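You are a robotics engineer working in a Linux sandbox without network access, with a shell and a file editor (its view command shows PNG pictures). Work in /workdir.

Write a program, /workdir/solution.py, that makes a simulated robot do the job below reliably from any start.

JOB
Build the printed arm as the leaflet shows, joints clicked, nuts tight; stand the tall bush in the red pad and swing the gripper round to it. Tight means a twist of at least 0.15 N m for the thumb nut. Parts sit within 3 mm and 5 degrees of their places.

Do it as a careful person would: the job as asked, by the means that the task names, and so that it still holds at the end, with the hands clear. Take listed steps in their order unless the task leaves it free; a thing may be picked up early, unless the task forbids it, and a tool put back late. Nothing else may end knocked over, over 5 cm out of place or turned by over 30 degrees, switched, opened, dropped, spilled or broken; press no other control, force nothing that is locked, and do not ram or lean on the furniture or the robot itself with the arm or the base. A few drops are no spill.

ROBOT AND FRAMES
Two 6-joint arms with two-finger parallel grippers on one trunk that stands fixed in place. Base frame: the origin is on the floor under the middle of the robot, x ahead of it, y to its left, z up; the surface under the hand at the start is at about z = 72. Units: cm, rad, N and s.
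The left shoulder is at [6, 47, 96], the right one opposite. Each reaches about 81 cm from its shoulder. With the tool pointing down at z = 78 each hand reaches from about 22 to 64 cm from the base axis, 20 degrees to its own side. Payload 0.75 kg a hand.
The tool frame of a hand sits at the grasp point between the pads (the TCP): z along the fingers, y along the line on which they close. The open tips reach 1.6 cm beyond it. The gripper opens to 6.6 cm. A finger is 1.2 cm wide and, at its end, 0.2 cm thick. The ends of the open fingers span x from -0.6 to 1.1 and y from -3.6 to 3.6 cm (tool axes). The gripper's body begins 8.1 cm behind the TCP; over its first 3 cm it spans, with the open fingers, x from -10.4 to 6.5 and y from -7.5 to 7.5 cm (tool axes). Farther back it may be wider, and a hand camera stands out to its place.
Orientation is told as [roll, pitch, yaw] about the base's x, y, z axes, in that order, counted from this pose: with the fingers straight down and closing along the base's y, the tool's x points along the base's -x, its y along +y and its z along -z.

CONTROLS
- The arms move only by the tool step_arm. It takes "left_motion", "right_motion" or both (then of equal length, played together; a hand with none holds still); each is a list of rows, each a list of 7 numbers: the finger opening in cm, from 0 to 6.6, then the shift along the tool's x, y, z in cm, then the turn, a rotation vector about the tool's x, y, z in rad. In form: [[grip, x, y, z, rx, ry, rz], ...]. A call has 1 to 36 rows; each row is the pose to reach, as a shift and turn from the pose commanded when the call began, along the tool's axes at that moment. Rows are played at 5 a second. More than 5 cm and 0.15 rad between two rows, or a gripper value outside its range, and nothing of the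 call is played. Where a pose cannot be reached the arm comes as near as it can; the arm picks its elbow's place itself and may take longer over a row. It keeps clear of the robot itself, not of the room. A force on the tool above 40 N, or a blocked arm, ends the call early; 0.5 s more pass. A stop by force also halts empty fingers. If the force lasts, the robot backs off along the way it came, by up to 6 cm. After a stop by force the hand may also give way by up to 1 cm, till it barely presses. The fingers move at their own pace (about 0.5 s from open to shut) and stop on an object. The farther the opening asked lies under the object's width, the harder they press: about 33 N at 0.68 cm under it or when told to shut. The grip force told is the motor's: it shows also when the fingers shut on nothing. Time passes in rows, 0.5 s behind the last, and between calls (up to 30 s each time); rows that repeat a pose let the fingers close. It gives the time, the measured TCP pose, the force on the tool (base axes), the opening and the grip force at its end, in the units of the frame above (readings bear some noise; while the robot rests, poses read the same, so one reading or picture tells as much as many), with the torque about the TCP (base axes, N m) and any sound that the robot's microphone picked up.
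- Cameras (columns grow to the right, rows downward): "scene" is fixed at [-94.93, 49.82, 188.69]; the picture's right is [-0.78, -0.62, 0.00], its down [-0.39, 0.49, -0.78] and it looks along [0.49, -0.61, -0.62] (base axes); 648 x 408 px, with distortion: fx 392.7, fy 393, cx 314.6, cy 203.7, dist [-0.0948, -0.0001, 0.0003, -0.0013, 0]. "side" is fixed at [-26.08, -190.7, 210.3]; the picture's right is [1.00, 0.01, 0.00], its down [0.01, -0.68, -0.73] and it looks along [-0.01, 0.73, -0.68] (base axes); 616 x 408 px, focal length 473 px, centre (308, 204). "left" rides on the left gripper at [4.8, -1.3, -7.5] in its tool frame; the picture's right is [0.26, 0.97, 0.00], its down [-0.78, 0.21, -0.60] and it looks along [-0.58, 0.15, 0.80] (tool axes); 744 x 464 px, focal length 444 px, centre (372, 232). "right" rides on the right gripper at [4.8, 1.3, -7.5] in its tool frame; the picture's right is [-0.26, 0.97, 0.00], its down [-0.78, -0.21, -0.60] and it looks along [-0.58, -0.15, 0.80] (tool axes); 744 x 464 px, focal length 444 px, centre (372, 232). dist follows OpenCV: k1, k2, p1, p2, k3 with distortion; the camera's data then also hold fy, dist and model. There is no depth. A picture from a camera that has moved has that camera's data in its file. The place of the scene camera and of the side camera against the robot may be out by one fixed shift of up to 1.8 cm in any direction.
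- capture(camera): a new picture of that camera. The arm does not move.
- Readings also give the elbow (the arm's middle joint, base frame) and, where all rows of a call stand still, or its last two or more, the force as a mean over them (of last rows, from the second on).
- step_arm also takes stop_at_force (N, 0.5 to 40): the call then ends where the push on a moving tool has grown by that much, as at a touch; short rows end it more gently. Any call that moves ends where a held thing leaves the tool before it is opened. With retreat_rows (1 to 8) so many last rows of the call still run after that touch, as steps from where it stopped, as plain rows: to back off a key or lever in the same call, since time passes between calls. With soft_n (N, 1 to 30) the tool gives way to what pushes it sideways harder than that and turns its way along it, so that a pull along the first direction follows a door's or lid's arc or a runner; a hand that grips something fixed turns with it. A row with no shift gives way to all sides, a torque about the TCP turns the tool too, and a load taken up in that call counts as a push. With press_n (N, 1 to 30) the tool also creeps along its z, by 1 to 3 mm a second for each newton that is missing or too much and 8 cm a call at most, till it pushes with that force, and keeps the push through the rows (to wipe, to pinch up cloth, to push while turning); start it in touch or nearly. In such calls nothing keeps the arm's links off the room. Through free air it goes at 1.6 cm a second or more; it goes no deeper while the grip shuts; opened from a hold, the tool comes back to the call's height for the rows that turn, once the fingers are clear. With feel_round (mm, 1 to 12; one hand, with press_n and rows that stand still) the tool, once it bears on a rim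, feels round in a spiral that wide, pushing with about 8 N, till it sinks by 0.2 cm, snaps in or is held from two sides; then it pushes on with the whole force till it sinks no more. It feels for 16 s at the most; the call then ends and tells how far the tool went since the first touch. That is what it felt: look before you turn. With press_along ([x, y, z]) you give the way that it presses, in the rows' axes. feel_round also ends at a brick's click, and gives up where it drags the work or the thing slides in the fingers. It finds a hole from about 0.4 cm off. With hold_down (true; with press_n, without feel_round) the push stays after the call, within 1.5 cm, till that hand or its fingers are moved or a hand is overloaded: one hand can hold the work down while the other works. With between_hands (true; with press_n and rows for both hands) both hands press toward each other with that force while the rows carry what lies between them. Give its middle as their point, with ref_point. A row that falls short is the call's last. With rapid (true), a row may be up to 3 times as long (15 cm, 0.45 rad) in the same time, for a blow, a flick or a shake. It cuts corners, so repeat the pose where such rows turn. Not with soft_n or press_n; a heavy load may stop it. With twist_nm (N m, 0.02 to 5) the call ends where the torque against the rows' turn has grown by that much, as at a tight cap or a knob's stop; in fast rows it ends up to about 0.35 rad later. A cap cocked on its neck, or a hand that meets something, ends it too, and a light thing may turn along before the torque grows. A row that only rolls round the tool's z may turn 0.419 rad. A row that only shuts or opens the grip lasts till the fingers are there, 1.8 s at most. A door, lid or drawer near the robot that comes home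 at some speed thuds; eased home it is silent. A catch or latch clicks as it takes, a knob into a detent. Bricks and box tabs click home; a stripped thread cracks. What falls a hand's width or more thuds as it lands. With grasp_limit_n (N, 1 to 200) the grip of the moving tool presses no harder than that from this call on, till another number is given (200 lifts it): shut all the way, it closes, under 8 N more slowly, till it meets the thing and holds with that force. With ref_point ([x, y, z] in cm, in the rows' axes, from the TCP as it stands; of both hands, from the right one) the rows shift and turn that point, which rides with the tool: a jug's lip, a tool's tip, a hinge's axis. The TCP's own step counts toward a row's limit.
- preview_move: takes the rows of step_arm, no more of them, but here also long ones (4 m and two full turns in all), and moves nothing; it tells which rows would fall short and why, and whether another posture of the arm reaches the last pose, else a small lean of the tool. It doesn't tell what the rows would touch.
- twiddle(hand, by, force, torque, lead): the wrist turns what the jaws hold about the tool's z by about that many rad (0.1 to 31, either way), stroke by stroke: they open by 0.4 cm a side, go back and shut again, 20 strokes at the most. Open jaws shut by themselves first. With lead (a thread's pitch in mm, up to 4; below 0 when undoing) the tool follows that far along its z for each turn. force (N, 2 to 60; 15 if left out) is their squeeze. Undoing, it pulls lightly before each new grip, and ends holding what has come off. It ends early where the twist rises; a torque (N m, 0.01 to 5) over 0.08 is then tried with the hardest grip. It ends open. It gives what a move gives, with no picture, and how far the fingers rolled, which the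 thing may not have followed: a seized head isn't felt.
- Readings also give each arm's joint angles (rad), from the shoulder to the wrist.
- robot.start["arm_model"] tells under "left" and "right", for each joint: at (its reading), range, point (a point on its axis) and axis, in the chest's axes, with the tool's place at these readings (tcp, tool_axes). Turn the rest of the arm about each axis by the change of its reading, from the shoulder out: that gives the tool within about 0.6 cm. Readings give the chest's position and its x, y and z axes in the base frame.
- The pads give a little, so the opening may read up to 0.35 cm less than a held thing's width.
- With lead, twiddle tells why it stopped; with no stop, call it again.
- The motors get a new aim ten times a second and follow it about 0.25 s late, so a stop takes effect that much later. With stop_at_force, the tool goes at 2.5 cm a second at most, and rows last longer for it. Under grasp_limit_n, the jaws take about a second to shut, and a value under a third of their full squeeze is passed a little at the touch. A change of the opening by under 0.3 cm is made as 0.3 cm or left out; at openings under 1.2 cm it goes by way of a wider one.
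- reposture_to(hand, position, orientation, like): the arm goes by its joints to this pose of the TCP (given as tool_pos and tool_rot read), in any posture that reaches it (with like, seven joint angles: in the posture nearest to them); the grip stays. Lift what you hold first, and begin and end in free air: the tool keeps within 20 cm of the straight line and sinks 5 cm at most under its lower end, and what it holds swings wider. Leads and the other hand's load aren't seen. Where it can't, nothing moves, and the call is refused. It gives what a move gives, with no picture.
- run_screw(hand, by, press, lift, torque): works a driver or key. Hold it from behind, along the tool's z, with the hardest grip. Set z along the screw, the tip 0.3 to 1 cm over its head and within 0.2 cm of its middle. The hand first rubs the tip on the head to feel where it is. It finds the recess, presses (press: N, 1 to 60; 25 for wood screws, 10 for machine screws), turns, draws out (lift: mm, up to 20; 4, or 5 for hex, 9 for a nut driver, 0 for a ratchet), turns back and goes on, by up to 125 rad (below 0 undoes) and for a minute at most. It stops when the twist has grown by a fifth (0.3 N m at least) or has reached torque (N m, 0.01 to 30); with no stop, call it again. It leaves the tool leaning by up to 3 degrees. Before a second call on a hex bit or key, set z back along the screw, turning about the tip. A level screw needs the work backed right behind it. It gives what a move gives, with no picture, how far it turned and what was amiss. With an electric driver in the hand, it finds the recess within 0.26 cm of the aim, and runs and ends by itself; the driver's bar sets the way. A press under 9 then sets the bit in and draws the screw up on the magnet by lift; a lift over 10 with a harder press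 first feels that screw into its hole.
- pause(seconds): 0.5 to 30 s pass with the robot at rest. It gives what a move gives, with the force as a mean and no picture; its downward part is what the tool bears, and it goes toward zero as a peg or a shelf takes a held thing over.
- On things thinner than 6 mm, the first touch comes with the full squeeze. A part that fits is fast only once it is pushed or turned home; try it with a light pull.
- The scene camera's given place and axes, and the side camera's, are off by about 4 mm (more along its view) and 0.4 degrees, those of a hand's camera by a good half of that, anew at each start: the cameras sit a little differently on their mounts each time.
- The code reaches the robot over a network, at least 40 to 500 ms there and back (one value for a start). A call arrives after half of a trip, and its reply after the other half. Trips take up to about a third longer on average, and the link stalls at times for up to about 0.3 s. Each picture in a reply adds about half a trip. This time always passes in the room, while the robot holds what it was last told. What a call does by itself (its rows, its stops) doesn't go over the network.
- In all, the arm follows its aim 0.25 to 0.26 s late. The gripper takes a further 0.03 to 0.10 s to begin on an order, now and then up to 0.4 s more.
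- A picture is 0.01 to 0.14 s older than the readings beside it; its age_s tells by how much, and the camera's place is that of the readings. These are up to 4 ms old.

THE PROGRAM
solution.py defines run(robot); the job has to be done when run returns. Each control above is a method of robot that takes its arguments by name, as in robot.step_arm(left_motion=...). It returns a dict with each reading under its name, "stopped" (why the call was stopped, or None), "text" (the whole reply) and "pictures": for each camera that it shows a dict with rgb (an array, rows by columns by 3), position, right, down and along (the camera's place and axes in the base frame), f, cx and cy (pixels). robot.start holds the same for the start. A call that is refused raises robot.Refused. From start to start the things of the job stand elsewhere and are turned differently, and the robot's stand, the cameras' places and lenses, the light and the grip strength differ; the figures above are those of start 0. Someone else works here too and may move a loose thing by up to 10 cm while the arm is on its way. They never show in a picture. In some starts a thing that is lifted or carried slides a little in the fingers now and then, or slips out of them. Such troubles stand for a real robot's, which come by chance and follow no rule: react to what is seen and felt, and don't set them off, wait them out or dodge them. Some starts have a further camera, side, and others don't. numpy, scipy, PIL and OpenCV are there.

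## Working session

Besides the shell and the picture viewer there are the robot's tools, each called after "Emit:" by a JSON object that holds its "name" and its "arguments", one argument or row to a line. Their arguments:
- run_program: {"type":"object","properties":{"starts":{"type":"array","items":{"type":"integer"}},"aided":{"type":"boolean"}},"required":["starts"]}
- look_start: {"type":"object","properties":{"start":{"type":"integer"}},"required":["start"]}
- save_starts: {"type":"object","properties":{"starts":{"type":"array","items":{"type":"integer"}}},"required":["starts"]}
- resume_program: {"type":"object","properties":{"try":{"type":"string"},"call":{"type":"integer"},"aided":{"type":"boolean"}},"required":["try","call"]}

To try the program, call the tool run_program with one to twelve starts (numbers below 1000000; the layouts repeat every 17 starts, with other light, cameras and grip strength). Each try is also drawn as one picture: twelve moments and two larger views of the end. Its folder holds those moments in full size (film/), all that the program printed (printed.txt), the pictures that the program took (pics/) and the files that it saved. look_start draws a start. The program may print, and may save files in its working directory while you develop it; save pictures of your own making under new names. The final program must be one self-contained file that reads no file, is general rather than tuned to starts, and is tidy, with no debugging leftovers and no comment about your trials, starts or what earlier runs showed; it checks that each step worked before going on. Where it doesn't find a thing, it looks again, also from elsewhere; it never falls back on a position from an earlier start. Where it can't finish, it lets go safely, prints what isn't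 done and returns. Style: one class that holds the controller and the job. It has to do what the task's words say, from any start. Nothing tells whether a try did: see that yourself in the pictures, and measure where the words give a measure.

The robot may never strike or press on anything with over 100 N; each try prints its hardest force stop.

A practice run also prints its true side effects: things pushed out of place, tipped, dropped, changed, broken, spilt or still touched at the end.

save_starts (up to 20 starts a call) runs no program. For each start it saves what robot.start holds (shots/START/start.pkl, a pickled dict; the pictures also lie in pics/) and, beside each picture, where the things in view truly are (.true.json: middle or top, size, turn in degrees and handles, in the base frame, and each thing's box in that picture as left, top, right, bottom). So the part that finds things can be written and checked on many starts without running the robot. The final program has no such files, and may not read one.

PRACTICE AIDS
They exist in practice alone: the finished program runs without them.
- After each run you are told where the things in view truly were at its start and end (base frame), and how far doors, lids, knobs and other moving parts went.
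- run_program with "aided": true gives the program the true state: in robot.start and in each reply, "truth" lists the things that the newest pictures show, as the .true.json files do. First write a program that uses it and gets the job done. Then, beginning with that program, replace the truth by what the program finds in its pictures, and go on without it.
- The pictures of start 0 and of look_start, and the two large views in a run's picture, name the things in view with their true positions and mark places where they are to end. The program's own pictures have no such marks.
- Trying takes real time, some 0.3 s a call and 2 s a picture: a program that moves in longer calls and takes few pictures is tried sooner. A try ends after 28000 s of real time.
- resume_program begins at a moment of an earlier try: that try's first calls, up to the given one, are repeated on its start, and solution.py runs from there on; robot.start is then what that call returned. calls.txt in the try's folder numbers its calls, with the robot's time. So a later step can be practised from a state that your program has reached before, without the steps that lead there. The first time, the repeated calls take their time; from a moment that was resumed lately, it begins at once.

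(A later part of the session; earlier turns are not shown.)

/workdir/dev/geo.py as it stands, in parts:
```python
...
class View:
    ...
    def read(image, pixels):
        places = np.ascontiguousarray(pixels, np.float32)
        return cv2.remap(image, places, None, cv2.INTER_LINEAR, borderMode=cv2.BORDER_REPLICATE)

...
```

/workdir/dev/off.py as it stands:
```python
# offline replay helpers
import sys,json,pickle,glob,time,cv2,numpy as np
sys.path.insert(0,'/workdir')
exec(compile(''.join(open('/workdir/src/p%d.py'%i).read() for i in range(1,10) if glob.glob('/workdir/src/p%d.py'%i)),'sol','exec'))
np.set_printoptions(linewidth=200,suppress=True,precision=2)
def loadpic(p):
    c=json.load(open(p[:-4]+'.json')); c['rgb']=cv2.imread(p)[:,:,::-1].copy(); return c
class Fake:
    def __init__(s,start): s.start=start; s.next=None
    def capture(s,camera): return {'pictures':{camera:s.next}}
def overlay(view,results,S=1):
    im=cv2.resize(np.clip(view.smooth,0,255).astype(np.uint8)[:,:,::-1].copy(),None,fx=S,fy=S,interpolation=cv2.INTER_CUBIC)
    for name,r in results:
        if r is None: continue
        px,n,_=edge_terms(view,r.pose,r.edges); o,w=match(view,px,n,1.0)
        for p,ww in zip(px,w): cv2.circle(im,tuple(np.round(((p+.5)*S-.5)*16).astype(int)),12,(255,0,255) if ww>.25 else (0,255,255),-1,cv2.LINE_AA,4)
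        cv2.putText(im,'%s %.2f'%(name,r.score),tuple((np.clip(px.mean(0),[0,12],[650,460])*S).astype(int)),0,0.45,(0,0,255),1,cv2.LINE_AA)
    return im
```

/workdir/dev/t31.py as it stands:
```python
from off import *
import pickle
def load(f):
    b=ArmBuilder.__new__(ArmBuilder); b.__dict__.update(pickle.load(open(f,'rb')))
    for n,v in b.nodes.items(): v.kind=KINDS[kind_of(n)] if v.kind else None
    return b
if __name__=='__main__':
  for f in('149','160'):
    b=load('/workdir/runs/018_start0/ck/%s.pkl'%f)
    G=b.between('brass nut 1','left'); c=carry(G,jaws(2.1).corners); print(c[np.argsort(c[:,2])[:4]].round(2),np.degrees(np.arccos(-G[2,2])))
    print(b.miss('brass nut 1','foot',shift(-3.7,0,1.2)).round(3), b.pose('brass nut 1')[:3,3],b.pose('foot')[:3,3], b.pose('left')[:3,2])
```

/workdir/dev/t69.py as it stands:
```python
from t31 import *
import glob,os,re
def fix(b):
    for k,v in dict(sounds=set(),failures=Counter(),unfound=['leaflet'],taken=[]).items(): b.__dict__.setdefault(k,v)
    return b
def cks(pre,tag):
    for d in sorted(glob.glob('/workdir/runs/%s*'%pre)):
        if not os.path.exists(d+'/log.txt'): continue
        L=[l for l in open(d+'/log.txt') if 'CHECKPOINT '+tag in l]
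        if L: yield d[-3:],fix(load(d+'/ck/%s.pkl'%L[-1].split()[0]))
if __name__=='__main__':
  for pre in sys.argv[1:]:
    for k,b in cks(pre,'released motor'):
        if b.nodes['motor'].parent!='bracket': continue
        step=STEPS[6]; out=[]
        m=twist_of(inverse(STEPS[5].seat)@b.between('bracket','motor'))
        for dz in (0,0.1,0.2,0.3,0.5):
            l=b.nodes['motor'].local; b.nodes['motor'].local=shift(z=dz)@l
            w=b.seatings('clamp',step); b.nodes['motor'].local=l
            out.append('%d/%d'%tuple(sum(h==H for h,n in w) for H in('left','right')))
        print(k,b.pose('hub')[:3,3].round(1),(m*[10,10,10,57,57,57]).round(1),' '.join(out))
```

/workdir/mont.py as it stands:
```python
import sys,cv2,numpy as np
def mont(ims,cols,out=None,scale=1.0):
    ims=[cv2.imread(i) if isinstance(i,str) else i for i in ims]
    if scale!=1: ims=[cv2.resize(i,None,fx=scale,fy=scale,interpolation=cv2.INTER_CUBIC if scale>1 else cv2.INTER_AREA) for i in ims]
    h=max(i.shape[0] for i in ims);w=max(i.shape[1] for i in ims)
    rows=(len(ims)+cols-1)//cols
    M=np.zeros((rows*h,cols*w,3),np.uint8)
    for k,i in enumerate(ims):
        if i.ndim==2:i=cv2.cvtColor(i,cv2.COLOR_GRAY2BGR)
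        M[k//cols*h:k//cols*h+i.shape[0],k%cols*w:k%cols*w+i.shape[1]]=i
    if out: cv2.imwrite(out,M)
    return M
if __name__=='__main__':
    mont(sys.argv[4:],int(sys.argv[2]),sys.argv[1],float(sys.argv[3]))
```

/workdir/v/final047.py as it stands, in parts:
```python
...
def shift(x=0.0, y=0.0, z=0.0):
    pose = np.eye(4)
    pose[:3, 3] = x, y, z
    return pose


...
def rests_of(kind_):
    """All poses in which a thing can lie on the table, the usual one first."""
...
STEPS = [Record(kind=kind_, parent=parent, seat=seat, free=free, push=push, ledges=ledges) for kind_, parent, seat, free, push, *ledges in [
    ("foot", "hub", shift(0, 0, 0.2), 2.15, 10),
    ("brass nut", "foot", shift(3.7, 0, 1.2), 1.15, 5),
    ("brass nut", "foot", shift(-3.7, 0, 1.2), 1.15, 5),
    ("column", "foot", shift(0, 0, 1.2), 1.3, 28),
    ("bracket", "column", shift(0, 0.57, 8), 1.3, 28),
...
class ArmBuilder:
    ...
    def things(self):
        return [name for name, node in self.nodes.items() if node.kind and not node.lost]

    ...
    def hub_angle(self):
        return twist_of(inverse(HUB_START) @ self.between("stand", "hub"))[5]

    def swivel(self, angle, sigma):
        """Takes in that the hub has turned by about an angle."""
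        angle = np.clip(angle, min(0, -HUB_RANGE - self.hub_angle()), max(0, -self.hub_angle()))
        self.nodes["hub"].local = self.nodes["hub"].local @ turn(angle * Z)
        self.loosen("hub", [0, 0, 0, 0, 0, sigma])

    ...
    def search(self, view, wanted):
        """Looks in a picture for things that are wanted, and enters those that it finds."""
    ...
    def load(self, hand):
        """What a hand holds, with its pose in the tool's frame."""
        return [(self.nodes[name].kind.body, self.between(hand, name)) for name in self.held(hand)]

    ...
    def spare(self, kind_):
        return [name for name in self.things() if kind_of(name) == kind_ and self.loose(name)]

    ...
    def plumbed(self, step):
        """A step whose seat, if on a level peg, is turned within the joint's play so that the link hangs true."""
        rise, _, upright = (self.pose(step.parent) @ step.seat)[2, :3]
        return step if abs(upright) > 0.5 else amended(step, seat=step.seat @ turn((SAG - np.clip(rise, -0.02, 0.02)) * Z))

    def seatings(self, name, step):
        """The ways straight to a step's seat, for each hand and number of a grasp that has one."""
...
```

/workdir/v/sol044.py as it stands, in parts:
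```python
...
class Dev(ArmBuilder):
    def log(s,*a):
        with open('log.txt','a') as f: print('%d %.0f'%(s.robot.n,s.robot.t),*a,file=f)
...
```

```bash
cd /workdir; cat > dev/t70.py <<'E'
from t69 import *
from multiprocessing import Pool
def one(d):
    L=open(d+'/log.txt').read().split('\n'); res={}
    for l in L:
        if 'CHECKPOINT released' not in l: continue
        b=fix(load(d+'/ck/%s.pkl'%l.split()[0])); n=sum(1 for x in b.things() if x not in('stand','leaflet','hub') and b.nodes[x].parent not in('table','left','right'))
        if n>=16 or n in res: continue
        step=STEPS[n]; names=b.spare(step.kind)
        if not names: continue
        if b.hub_angle()<-0.09: b.swivel(-b.hub_angle(),0)
        st=b.plumbed(step); out=[len(b.seatings(names[0],st))]
        room=b.room
        for c in(0.1,0.2):
            b.room=lambda *a,**k: room(*a,**k)-c; out.append(len(b.seatings(names[0],st)))
        del b.room
        for dx in(1,2):
            l0=b.nodes['stand'].local; b.nodes['stand'].local=shift(dx)@l0; out.append(len(b.seatings(names[0],st))); b.nodes['stand'].local=l0
        res[n]=out
    return d[-3:],res
if __name__=='__main__':
    ds=[d for pre in sys.argv[1:] for d in sorted(glob.glob('/workdir/runs/%s*'%pre))]
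    R=Pool(2).map(one,ds)
    for n in range(16):
        A=np.array([r[n] for k,r in R if n in r])
        if len(A): print(n,STEPS[n].kind,len(A),'min',A.min(0),'median',np.median(A,0),'zeros',(A==0).sum(0),[k for k,r in R if n in r and 0 in (r[n][1],r[n][3])])
E
cd dev; time OMP_NUM_THREADS=1 OPENBLAS_NUM_THREADS=1 python t70.py 044 038
```

```text
1 brass nut 24 min [378 360 360 360 342] median [495. 477. 477. 468. 450.] zeros [0 0 0 0 0] []
2 brass nut 23 min [486 450 450 468 450] median [594. 576. 558. 558. 558.] zeros [0 0 0 0 0] []
3 column 24 min [22 22 22 20 17] median [44.  44.  44.  39.  33.5] zeros [0 0 0 0 0] []
4 bracket 23 min [30 30 30 26 22] median [49. 49. 49. 43. 40.] zeros [0 0 0 0 0] []
5 motor 22 min [5 5 4 3 1] median [9. 9. 7. 8. 7.] zeros [0 0 0 0 0] []
6 clamp 21 min [8 0 0 6 4] median [20. 10.  0. 16. 16.] zeros [ 0  3 17  0  0] ['109', '113', '115']
7 black nut 20 min [306 288 108 306 234] median [432. 414. 414. 414. 396.] zeros [0 0 0 0 0] []
8 black nut 19 min [360 342 288 342 270] median [468. 450. 414. 432. 432.] zeros [0 0 0 0 0] []
9 upper arm 20 min [34 33 33 31 31] median [38. 37. 37. 38. 38.] zeros [0 0 0 0 0] []
10 forearm 20 min [28 28 28 27 26] median [31.  31.  31.  31.  30.5] zeros [0 0 0 0 0] []
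11 cap 20 min [540 540 540 540 504] median [612. 594. 585. 612. 612.] zeros [0 0 0 0 0] []
12 body 20 min [13 12 10 16 15] median [20.  17.  15.  26.  28.5] zeros [0 0 0 0 0] []
13 finger 19 min [11 11 11 10  9] median [13. 13. 13. 13. 13.] zeros [0 0 0 0 0] []
14 finger 18 min [ 9  9  9  9 10] median [10.5 10.5 10.5 11.5 12. ] zeros [0 0 0 0 0] []
15 bush 16 min [468 468 468 450 468] median [540. 540. 540. 540. 540.] zeros [0 0 0 0 0] []
real	2m8.895s
user	3m54.307s
sys	0m4.182s
```

```bash
cd /workdir; cat dev/shots.py; ls runs/047_start136/pics | wc -l; ls runs/047_start136/film; python dev/shots.py 047_start136 2700 3265 8 0.25 | cut -c1-90 | head -100
```

```text
# python dev/shots.py RUN t0 t1 [cols scale]: montage of the pictures taken between two robot times
import sys,glob,os,json,cv2,numpy as np
r='/workdir/runs/'+sys.argv[1]; t0,t1=map(float,sys.argv[2:4]); cols=int(sys.argv[4]) if len(sys.argv)>4 else 3; sc=float(sys.argv[5]) if len(sys.argv)>5 else .62
caps=[l.split() for l in open(r+'/calls.txt') if 'capture' in l]
pics=sorted((p for p in glob.glob(r+'/pics/*.png') if not os.path.basename(p).startswith('000')),key=lambda p:int(os.path.basename(p).split('_')[0]))
print(len(caps),len(pics)); ims=[]
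for c,p in zip(caps,pics):
    if t0<=float(c[1])<=t1:
        d=json.load(open(p[:-3]+'json')); print(c[0],c[1],os.path.basename(p),d['position'],np.round(d['along'],2))
        im=cv2.resize(cv2.imread(p),None,fx=sc,fy=sc,interpolation=cv2.INTER_AREA); cv2.putText(im,'%s %s'%(c[1],os.path.basename(p)[:-4]),(4,16),0,.55,(0,0,255),2); ims.append(im)
while len(ims)%cols: ims.append(0*ims[0])
cv2.imwrite('/workdir/v/m.png',np.vstack([np.hstack(ims[i:i+cols]) for i in range(0,len(ims),cols)]))
752
00_0s.png
01_93s.png
02_150s.png
03_299s.png
04_566s.png
05_867s.png
06_1067s.png
07_1455s.png
08_1986s.png
09_2573s.png
10_2854s.png
11_3265s.png
372 372
1729 2729.8 1803_right.png [44.59, -13.63, 88.76] [ 0.43  0.22 -0.88]
1735 2736.2 1809_right.png [42.75, -14.71, 88.93] [ 0.42  0.27 -0.87]
1751 2754.2 1825_right.png [44.25, -13.71, 88.84] [ 0.43  0.22 -0.87]
1764 2786.0 1838_right.png [44.55, -13.81, 88.73] [ 0.43  0.24 -0.87]
1772 2795.1 1846_right.png [42.72, -14.67, 88.94] [ 0.44  0.27 -0.86]
1787 2812.0 1861_right.png [44.19, -13.73, 88.76] [ 0.44  0.22 -0.87]
1800 2841.2 1874_right.png [44.6, -13.67, 88.74] [ 0.43  0.22 -0.87]
1804 2845.5 1878_right.png [42.59, -14.81, 88.87] [ 0.45  0.27 -0.85]
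1819 2862.1 1894_right.png [44.03, -13.8, 88.67] [ 0.46  0.23 -0.86]
1832 2891.0 1907_right.png [44.45, -13.63, 88.64] [ 0.45  0.22 -0.86]
1836 2895.4 1911_right.png [42.56, -14.83, 88.7] [ 0.45  0.27 -0.85]
1851 2912.7 1926_right.png [43.96, -13.68, 88.55] [ 0.48  0.22 -0.85]
1864 2941.0 1939_right.png [44.42, -13.76, 88.55] [ 0.46  0.24 -0.86]
1883 2974.0 1958_right.png [27.1, -5.04, 103.82] [ 0.65  0.02 -0.76]
1885 2976.5 1960_right.png [23.01, -5.02, 106.33] [ 0.47 -0.19 -0.86]
1887 2978.6 1962_right.png [21.18, -2.06, 107.64] [ 0.34 -0.19 -0.92]
1889 2982.1 1964_right.png [22.61, -23.0, 106.76] [ 0.46 -0.18 -0.87]
1891 2985.6 1966_right.png [33.27, -23.55, 94.35] [ 0.08 -0.43 -0.9 ]
1893 2989.3 1968_right.png [29.72, -26.44, 94.52] [ 0.38 -0.14 -0.91]
1895 2992.8 1970_right.png [30.07, -31.23, 94.66] [ 0.3   0.26 -0.92]
1897 2996.9 1972_right.png [37.32, -38.66, 92.13] [-0.21  0.64 -0.74]
1899 3014.9 1975_right.png [39.76, -38.69, 85.53] [-0.35  0.76 -0.54]
1901 3017.4 1977_right.png [38.79, -37.47, 81.44] [-0.35  0.77 -0.54]
1909 3025.5 1985_right.png [38.56, -36.93, 82.96] [-0.35  0.77 -0.54]
1912 3035.3 1988_right.png [41.05, -7.34, 85.33] [-0.83  0.55 -0.07]
1914 3042.6 1990_left.png [40.4, 12.6, 84.6] [-0.83 -0.55 -0.12]
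1916 3044.9 1992_left.png [38.87, 8.67, 84.34] [-0.83 -0.55 -0.11]
1926 3056.6 2002_left.png [38.36, 7.18, 83.98] [-0.81 -0.57 -0.1 ]
1927 3056.8 2003_right.png [43.0, -12.96, 85.94] [-0.83  0.55 -0.07]
1930 3069.6 2006_left.png [33.88, 4.01, 81.3] [ 0.64  0.53 -0.56]
1942 3081.7 2018_left.png [34.06, 4.12, 79.06] [ 0.63  0.53 -0.57]
1945 3084.7 2021_left.png [33.01, 3.64, 82.49] [ 0.64  0.52 -0.57]
1948 3092.2 2024_right.png [26.47, 0.97, 82.17] [ 0.89  0.3  -0.35]
1950 3094.5 2026_right.png [28.66, 2.26, 78.88] [ 0.89  0.3  -0.34]
1959 3104.3 2035_right.png [29.29, 2.53, 79.98] [ 0.89  0.29 -0.35]
1961 3111.5 2037_right.png [41.91, -14.9, 89.37] [ 0.31  0.25 -0.92]
1967 3117.3 2043_right.png [43.19, -14.59, 89.48] [ 0.31  0.25 -0.92]
1985 3136.4 2061_right.png [45.28, -14.09, 89.62] [ 0.31  0.24 -0.92]
1988 3140.5 2064_right.png [45.44, -14.19, 89.53] [ 0.31  0.26 -0.91]
1991 3143.8 2067_right.png [42.57, -15.25, 92.44] [ 0.33  0.27 -0.91]
1993 3151.2 2069_right.png [36.66, -27.61, 85.48] [-0.59  0.69 -0.42]
1995 3153.6 2071_right.png [34.73, -26.61, 81.49] [-0.59  0.69 -0.41]
2003 3162.2 2079_right.png [34.36, -25.85, 83.1] [-0.59  0.69 -0.42]
2005 3168.7 2081_right.png [33.71, -4.76, 82.54] [ 0.83 -0.34 -0.44]
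2011 3174.6 2088_right.png [33.85, -4.61, 81.5] [ 0.83 -0.34 -0.44]
2020 3183.4 2097_right.png [33.9, -4.68, 80.42] [ 0.84 -0.33 -0.44]
2023 3187.2 2100_right.png [31.92, -4.46, 83.44] [ 0.84 -0.32 -0.44]
2026 3197.1 2103_left.png [49.97, 13.77, 95.75] [ 0.06 -0.69 -0.72]
2028 3199.3 2105_left.png [51.38, 9.91, 95.44] [ 0.07 -0.7  -0.71]
2036 3207.4 2113_left.png [51.68, 8.16, 95.18] [ 0.07 -0.7  -0.71]
2038 3210.1 2115_left.png [53.44, 8.25, 95.2] [-0.1  -0.7  -0.71]
2040 3212.9 2117_left.png [55.31, 7.9, 95.1] [-0.27 -0.65 -0.71]
2043 3216.6 2120_left.png [56.53, 13.63, 95.55] [-0.28 -0.64 -0.71]
2046 3229.3 2123_left.png [39.99, 4.39, 96.01] [ 0.66 -0.22 -0.72]
2048 3231.5 2125_left.png [44.05, 3.39, 95.29] [ 0.67 -0.23 -0.71]
2056 3239.3 2133_left.png [45.67, 3.22, 95.11] [ 0.67 -0.22 -0.71]
2059 3245.6 2136_right.png [30.6, -22.73, 83.53] [ 0.49  0.75 -0.45]
2060 3246.2 2137_left.png [46.44, 4.87, 95.14] [ 0.6  -0.38 -0.71]
2061 3246.8 2138_right.png [30.57, -22.72, 83.52] [ 0.49  0.75 -0.45]
2063 3249.1 2140_left.png [46.83, 5.47, 95.14] [ 0.56 -0.44 -0.7 ]
2064 3249.7 2141_right.png [30.52, -22.74, 83.47] [ 0.49  0.75 -0.45]
2067 3253.5 2144_left.png [41.75, 8.53, 96.03] [ 0.55 -0.44 -0.71]
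2068 3254.1 2145_right.png [30.48, -22.75, 83.44] [ 0.49  0.74 -0.45]
2069 3254.6 2146_left.png [41.73, 8.54, 96.05] [ 0.55 -0.44 -0.71]
2070 3255.0 2147_right.png [30.47, -22.76, 83.43] [ 0.49  0.74 -0.45]
```

```bash
cd /workdir; python dev/shots.py 047_start136 2560 2760 6 0.36 | cut -c1-90 | head -60
```

```text
372 372
1614 2562.6 1686_left.png [37.74, 13.62, 86.66] [-0.63 -0.66 -0.4 ]
1616 2565.1 1688_left.png [37.17, 9.24, 86.1] [-0.63 -0.67 -0.4 ]
1626 2576.6 1699_left.png [37.06, 7.68, 85.86] [-0.63 -0.66 -0.4 ]
1627 2576.8 1700_right.png [31.3, -15.71, 84.73] [0.43 0.88 0.18]
1630 2587.2 1703_left.png [33.76, 4.01, 81.07] [ 0.65  0.53 -0.54]
1642 2600.2 1715_left.png [33.64, 4.08, 78.92] [ 0.65  0.53 -0.54]
1645 2603.2 1718_left.png [32.45, 3.45, 82.1] [ 0.65  0.54 -0.54]
1648 2610.6 1721_right.png [27.3, 1.75, 83.48] [ 0.85  0.26 -0.46]
1650 2612.9 1723_right.png [29.06, 2.98, 80.0] [ 0.85  0.26 -0.46]
1659 2622.8 1732_right.png [29.59, 3.04, 81.04] [ 0.85  0.26 -0.46]
1661 2629.4 1734_right.png [40.96, -14.97, 88.65] [ 0.41  0.24 -0.88]
1667 2635.9 1740_right.png [42.16, -14.52, 88.84] [ 0.41  0.25 -0.88]
1685 2654.4 1758_right.png [44.23, -14.0, 88.97] [ 0.41  0.24 -0.88]
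1694 2674.3 1767_right.png [44.63, -13.93, 88.82] [ 0.41  0.24 -0.88]
1701 2681.2 1774_right.png [42.79, -14.88, 89.02] [ 0.4   0.26 -0.88]
1716 2698.2 1789_right.png [44.42, -13.74, 88.98] [ 0.42  0.22 -0.88]
1729 2729.8 1803_right.png [44.59, -13.63, 88.76] [ 0.43  0.22 -0.88]
1735 2736.2 1809_right.png [42.75, -14.71, 88.93] [ 0.42  0.27 -0.87]
1751 2754.2 1825_right.png [44.25, -13.71, 88.84] [ 0.43  0.22 -0.87]
```

View /workdir/v/m.png

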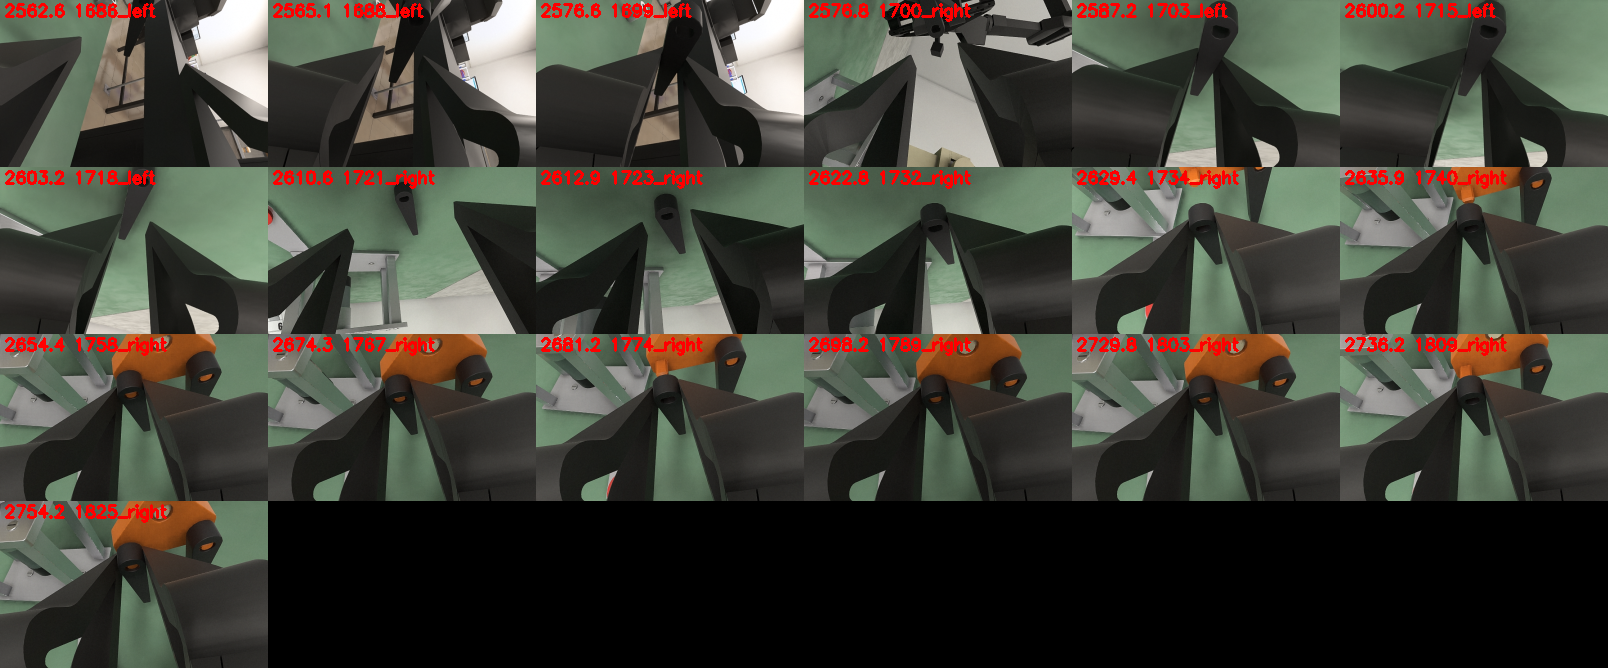

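```bash
cd /workdir; P=runs/047_start136/pics; python crop.py v/c.png 4 2 $P/1732_right.png:270,60,480,330 $P/1740_right.png:270,20,480,290 $P/1767_right.png:270,20,680,290 $P/1939_right.png:270,20,680,290 $P/2035_right.png:270,60,480,330 $P/2043_right.png:270,20,480,290 $P/2064_right.png:270,20,680,290 $P/2067_right.png:270,0,680,270; cat crop.py
```

```text
import sys,cv2
from mont import mont
# out cols scale file:x0,y0,x1,y1 ...
ims=[]
for a in sys.argv[4:]:
    f,b=a.split(':');x0,y0,x1,y1=map(int,b.split(','));ims.append(cv2.imread(f)[y0:y1,x0:x1])
mont(ims,int(sys.argv[2]),sys.argv[1],float(sys.argv[3]))
```

View /workdir/v/c.png

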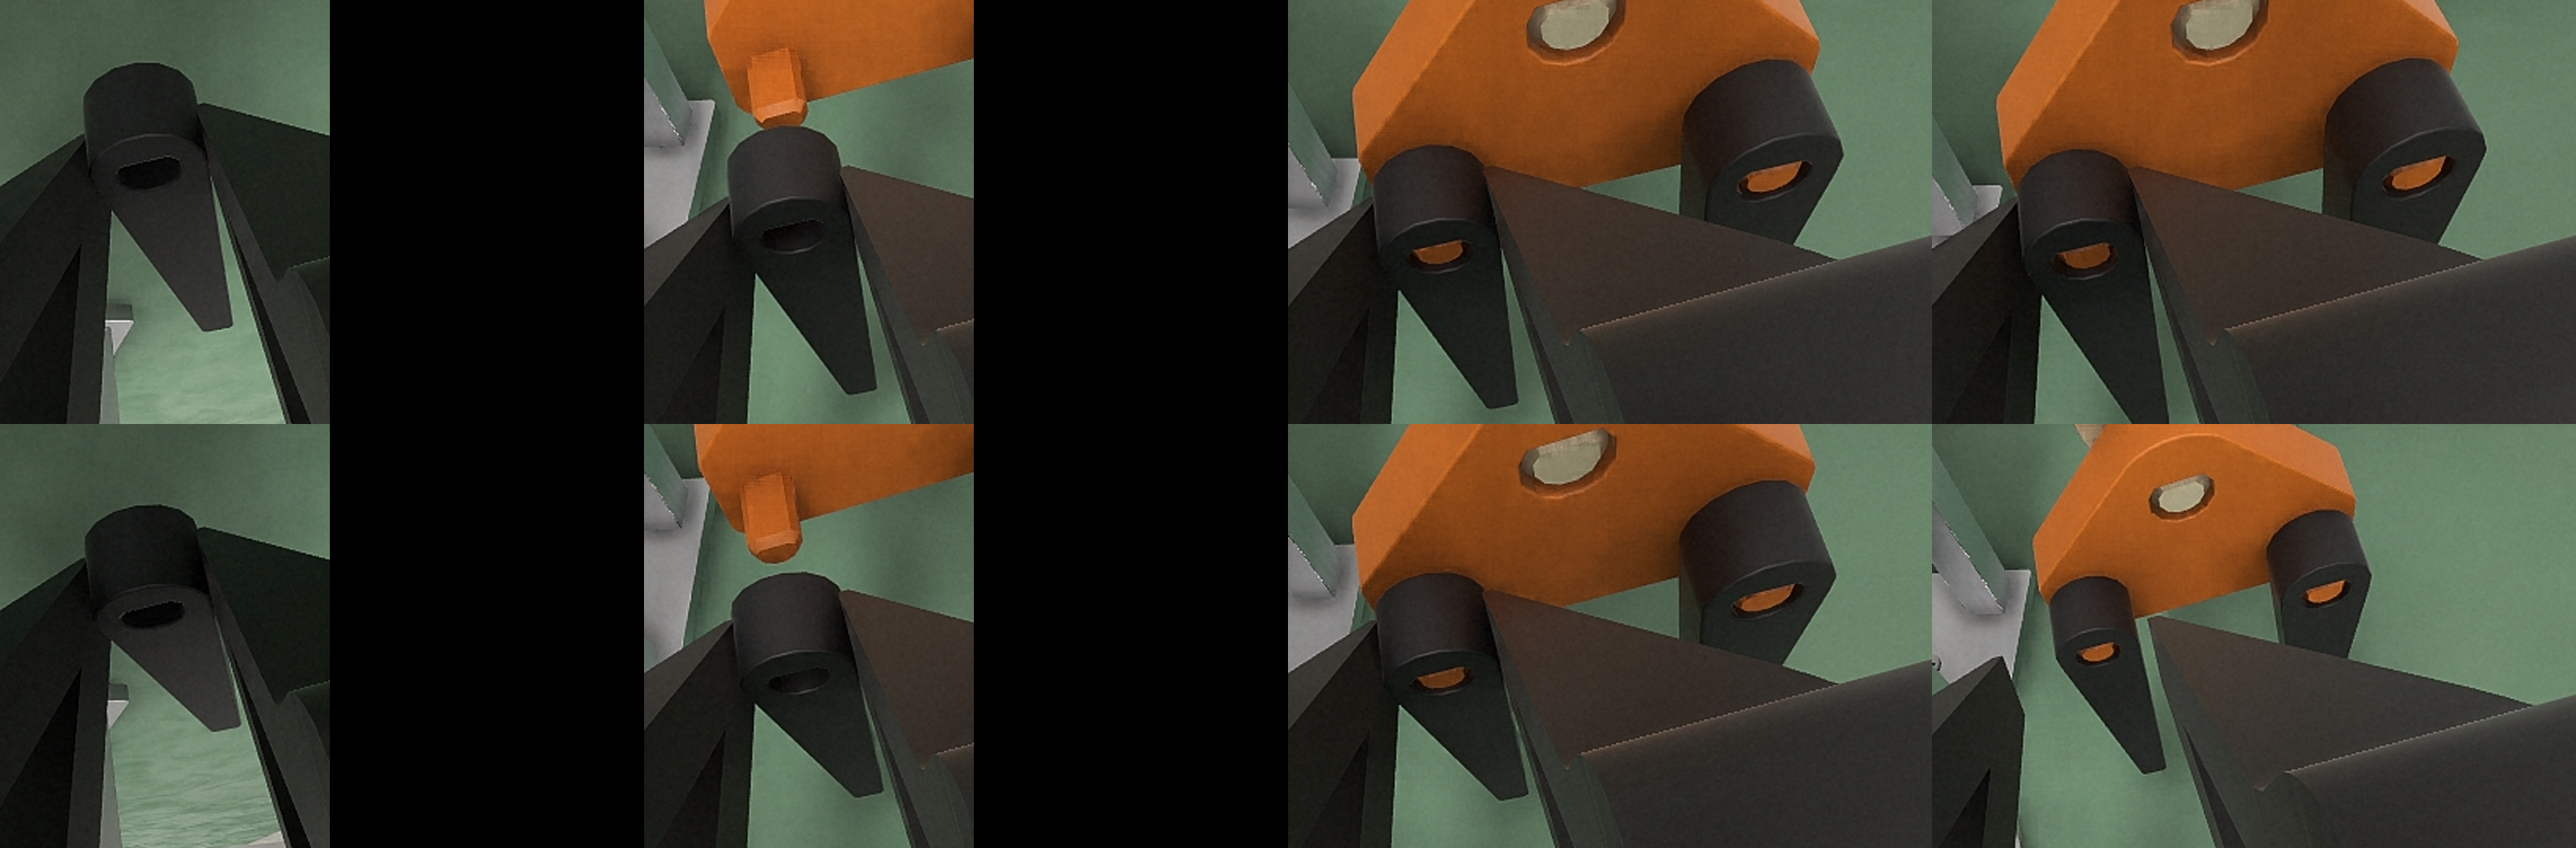

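```bash
cd /workdir; cat > dev/t71.py <<'E'
import re,glob,sys
for pre in sys.argv[1:]:
  for f in sorted(glob.glob('/workdir/runs/%s*/log.txt'%pre)):
    L=open(f).read().split('\n'); out=[]; cur=None
    for i,l in enumerate(L):
        m=re.search(r' plan +(.*) to (\S+)',l)
        if m: cur=m[1] if m[2]!='table' and m[1][:3] in('fin','cla') else None; out+=['|'+cur[:3]] if cur else []
        if 'inspected' in l: out.append('{%s}'%l.split('inspected')[1].strip())
        if 'relocate' in l or 'shove' in l: out.append('{%s}'%l.split('NOTE')[1].strip()[:16])
        if not cur: continue
        if cur[:3]=='fin':
            m=re.search(r' (bear|rock) (\d+) \[([^\]]*)\]',l)
            if m: last=m[2]+'@'+m[3].split()[2]
            if ' above ' in l: out.append('^')
            m=re.search(r' looked \[([^\]]*)\]',l)
            if m: out.append(last+'/'+m[1].split()[2])
        else:
            m=re.search(r' released .* y(\S+) t',l)
            if m: out.append('y'+m[1])
    print(f[14:-8][-3:],' '.join(out))
E
python dev/t71.py 044 038 | cut -c1-250
```

```text
105 {relocate body ri} {bracket [27.   9.5 10.3  6.5  6.4]} |cla y-75.0 {body [21.3  1.1  0.   0.2  0.   0. ]} |fin ^ 10@-2.4/0.2 10@-2.8/-1.2 |fin ^ 10@4.2/4.3 13@-3.2/0.1
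106 
107 {foot [30.8  5.   7.5  7.8  0.   0.   0.   0. ]} |cla y-75.0 |fin ^ 10@-3.1/-0.2 10@-3.5/-2.2 |fin ^ 10@-1.7/1.2 10@-0.8/0.
108 |cla y-74.0 |fin ^ 10@-2.4/0.5 10@-1./-0.8 |fin ^ 10@-0.1/1.4 10@-0.3/0.1
109 |cla y-75.0
110 |cla y-75.0 |fin ^ 10@-3.4/-0.8 10@-1.5/-2. |fin ^ 10@-0.4/1.2 10@-0.3/0.
111 |cla y-74.0 |fin ^ 10@0.8/1.8 10@-3.7/-1.3 |fin ^ 10@-2.1/0.1 10@-1.6/-1.
112 |cla y-75.0 |fin ^ 10@-5.6/-0.2 10@-2.2/-1.3 |fin ^ 10@-0.8/0.9 10@-2.4/-0.4
113 |cla y-73.0 |fin ^ 10@-2.5/0.6 10@-3.6/-0.6 |fin ^ 10@-2.3/-0.8
114 |cla y-75.0 |fin ^ 10@-0.4/0.5 10@-2.6/-1. |fin ^ 10@-1.5/0.3
115 |cla y105.0 |fin ^ 10@-1.2/0.4 10@-2.6/-1.2 |fin ^ 10@0.1/1. 10@-1.9/-0.4
116 {shove clamp righ} |cla y-76.0 {body [24.3  3.7  0.   0.8  0.   0. ]} |fin ^ 10@-5./-1. |fin ^ 10@-1.8/0.1 10@-2.3/-1.3
t12 {foot [26.7  1.6  2.7  3.7  0.   0.   0.   0. ]} |cla y-74.0 |fin |fin ^ 10@-3.1/-0.4 10@-2.3/-2.1 {finger 2 [18.1  5.   5.7 18.1]} |fin ^ 2@-12.2/-11.5 10@-29.4/-29.8 ^ 2@-4.5/-0.6 10@-7.1/-4. ^ 10@-6.4/-5.9 10@-10.7/-11.7 ^ 2@-2.3/-2.8 10@-10.8
t13 |cla |cla y-75.0 |fin ^ 10@-1.6/0. 10@-3.2/-1.7 |fin ^ 10@-0.6/0.8 10@-1.5/-0.5
t14 {bracket [ 2.5 26.9 22.2  2.6  1.5]}
t15 |cla y-74.0 |fin ^ 10@-3.3/-0.4 10@-2.6/-2. |fin ^ 10@-0./1.5 10@-1.1/0.1
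t16 {brass nut 1 [11.3  2.6  0. ]}
t17 |cla y-76.0 |fin ^ 10@-2.5/-0.1 10@-3.9/-2.1 |fin ^ 10@-1.7/0.
t18 |cla y105.0 |fin ^ 10@-3.1/-0.3 10@-1.7/-1.2 |fin ^ 10@-0.8/0.3 10@-2.2/-1.4
t19 |cla y-75.0 |fin ^ 10@-4.1/-1.9 |fin ^ 10@-0.7/1.1 10@-0.3/0.
t20 
t21 |cla y-74.0 {upper arm [30.5 13.8  1.   2.   0. ]} |fin ^ 10@-1.3/0.6 10@-3.8/-1.2 |fin ^ 10@-1.2/0.
t24 |cla y-74.0 |fin ^ 10@-1.3/1.3 10@-0.8/0.6 |fin ^ 10@-1.1/0.2
t26 |cla y-78.0 |fin ^ 10@-3.6/0.3 10@-1.2/-0.9 |fin ^ 10@-2.1/-0. 10@-3.5/-1.7
```

```bash
cd /workdir; grep -n "def guesses" -A42 src/p1.py; cd dev; python - <<'E'
from off import *
for k in('finger','clamp','cap','bush','brass nut'):
    print(k,[r[2,:].round(2).tolist() for r in rests_of(k)])
E
```

```text
419:def guesses(view, camera, kind, rest, most=6):
420-    """Poses on the table at which a thing of a kind may rest, by colour first and then by edges."""
421-    step, colour = kind.step, next(iter(kind.colours))
422-    spot, inward = carry(rest, kind.spot), inverse(camera)
423-    ground = np.dstack(np.meshgrid(np.arange(18, 85, step), np.arange(-55, 55, step), TABLE + spot[2])).reshape(-1, 3)
424-    pixels = project(view, carry(inward, ground))
425-    mask = binary_fill_holes(cv2.medianBlur(np.uint8(colours_of(view)[colour] & view.free & view.unclaimed), 5))
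426-    ground = ground[within(view, pixels) & sample(view, mask, pixels) & (unit(ground - camera[:3, 3])[:, 2] < -0.55)]
427-    found = []
428-    for yaw in [0] if on_end(kind, rest) else np.linspace(0, 2 * PI, int(2 * PI * kind.body.radius / step / 1.5), endpoint=False):
429-        poses = np.tile(turn(yaw * Z) @ shift(*-spot) @ rest, (len(ground), 1, 1))
430-        poses[:, :3, 3] += ground
431-        poses = inward @ poses
432-        sighted, right = tint(view, kind, poses)
433-        passed = (sighted >= max(0.65, kind.sighted - 0.1)) & (right > 0.72)
434-        poses, right = poses[passed], right[passed]
435-        cells = np.floor(poses[:, :3, 3] / 8) @ [1, 100, 10000]
436-        for cell in np.unique(cells):
437-            group = poses[cells == cell]
438-            middle = group[len(group) // 2]
439-            edges = outline_from(kind.body, inverse(middle)[:3, 3], 90)
440-            if len(edges) < FEWEST:
441-                continue
442-            pixels = project(view, carry(group, edges[:, :3]))
443-            near = nearness(view, pixels, edge_terms(view, middle, edges)[1], 1 if step < 0.45 else 3)
444-            merit = np.where(within(view, pixels) & sample(view, view.free, pixels), near, 0.25).mean(1)
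445-            merit *= right[cells == cell]
446-            found += [(merit[i], group[i]) for i in np.argsort(-merit)[:4 if on_end(kind, rest) else 1]]
447-    best = []
448-    for _, pose in sorted(found, key=lambda guess: -guess[0]):
449-        corners = carry(pose, kind.body.corners)
450-        if len(best) < most and all(norm(corners - carry(p, kind.body.corners), axis=1).max() > 4 * step for p in best):
451-            best.append(pose)
452-    return best
453-
454-
455-def silhouette(view, body, pose):
456-    drawn = np.zeros(view.size[::-1], np.uint8)
457-    for corners in body.pieces:
458-        points = carry(pose, corners)
459-        if points[:, 2].min() > 0.5:
460-            cv2.fillConvexPoly(drawn, cv2.convexHull(np.int32(project(view, points).round())), 1)
461-    return drawn
finger [[0.0, 0.0, 1.0, 0.0], [-1.0, 0.07, 0.0, 0.79], [1.0, 0.07, 0.0, 0.79], [-0.0, 0.0, -1.0, 1.2]]
clamp [[0.0, 0.0, 1.0, 0.0], [-0.0, 0.0, -1.0, 1.0], [-0.0, -1.0, 0.0, 1.09], [0.0, 1.0, 0.0, 1.09], [-1.0, 0.0, 0.0, 3.4], [1.0, 0.0, 0.0, 3.4]]
cap [[0.0, 0.0, 1.0, 0.0], [-0.0, 0.0, -1.0, 1.32], [-0.45, -0.89, 0.0, 1.19]]
bush [[0.0, 0.0, 1.0, 0.0], [-0.16, -0.99, 0.0, 1.04], [-0.0, 0.0, -1.0, 3.58]]
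brass nut [[0.0, 0.0, 1.0, 0.0], [-0.0, 0.0, -1.0, 1.4], [0.16, 0.99, 0.0, 1.06]]
```

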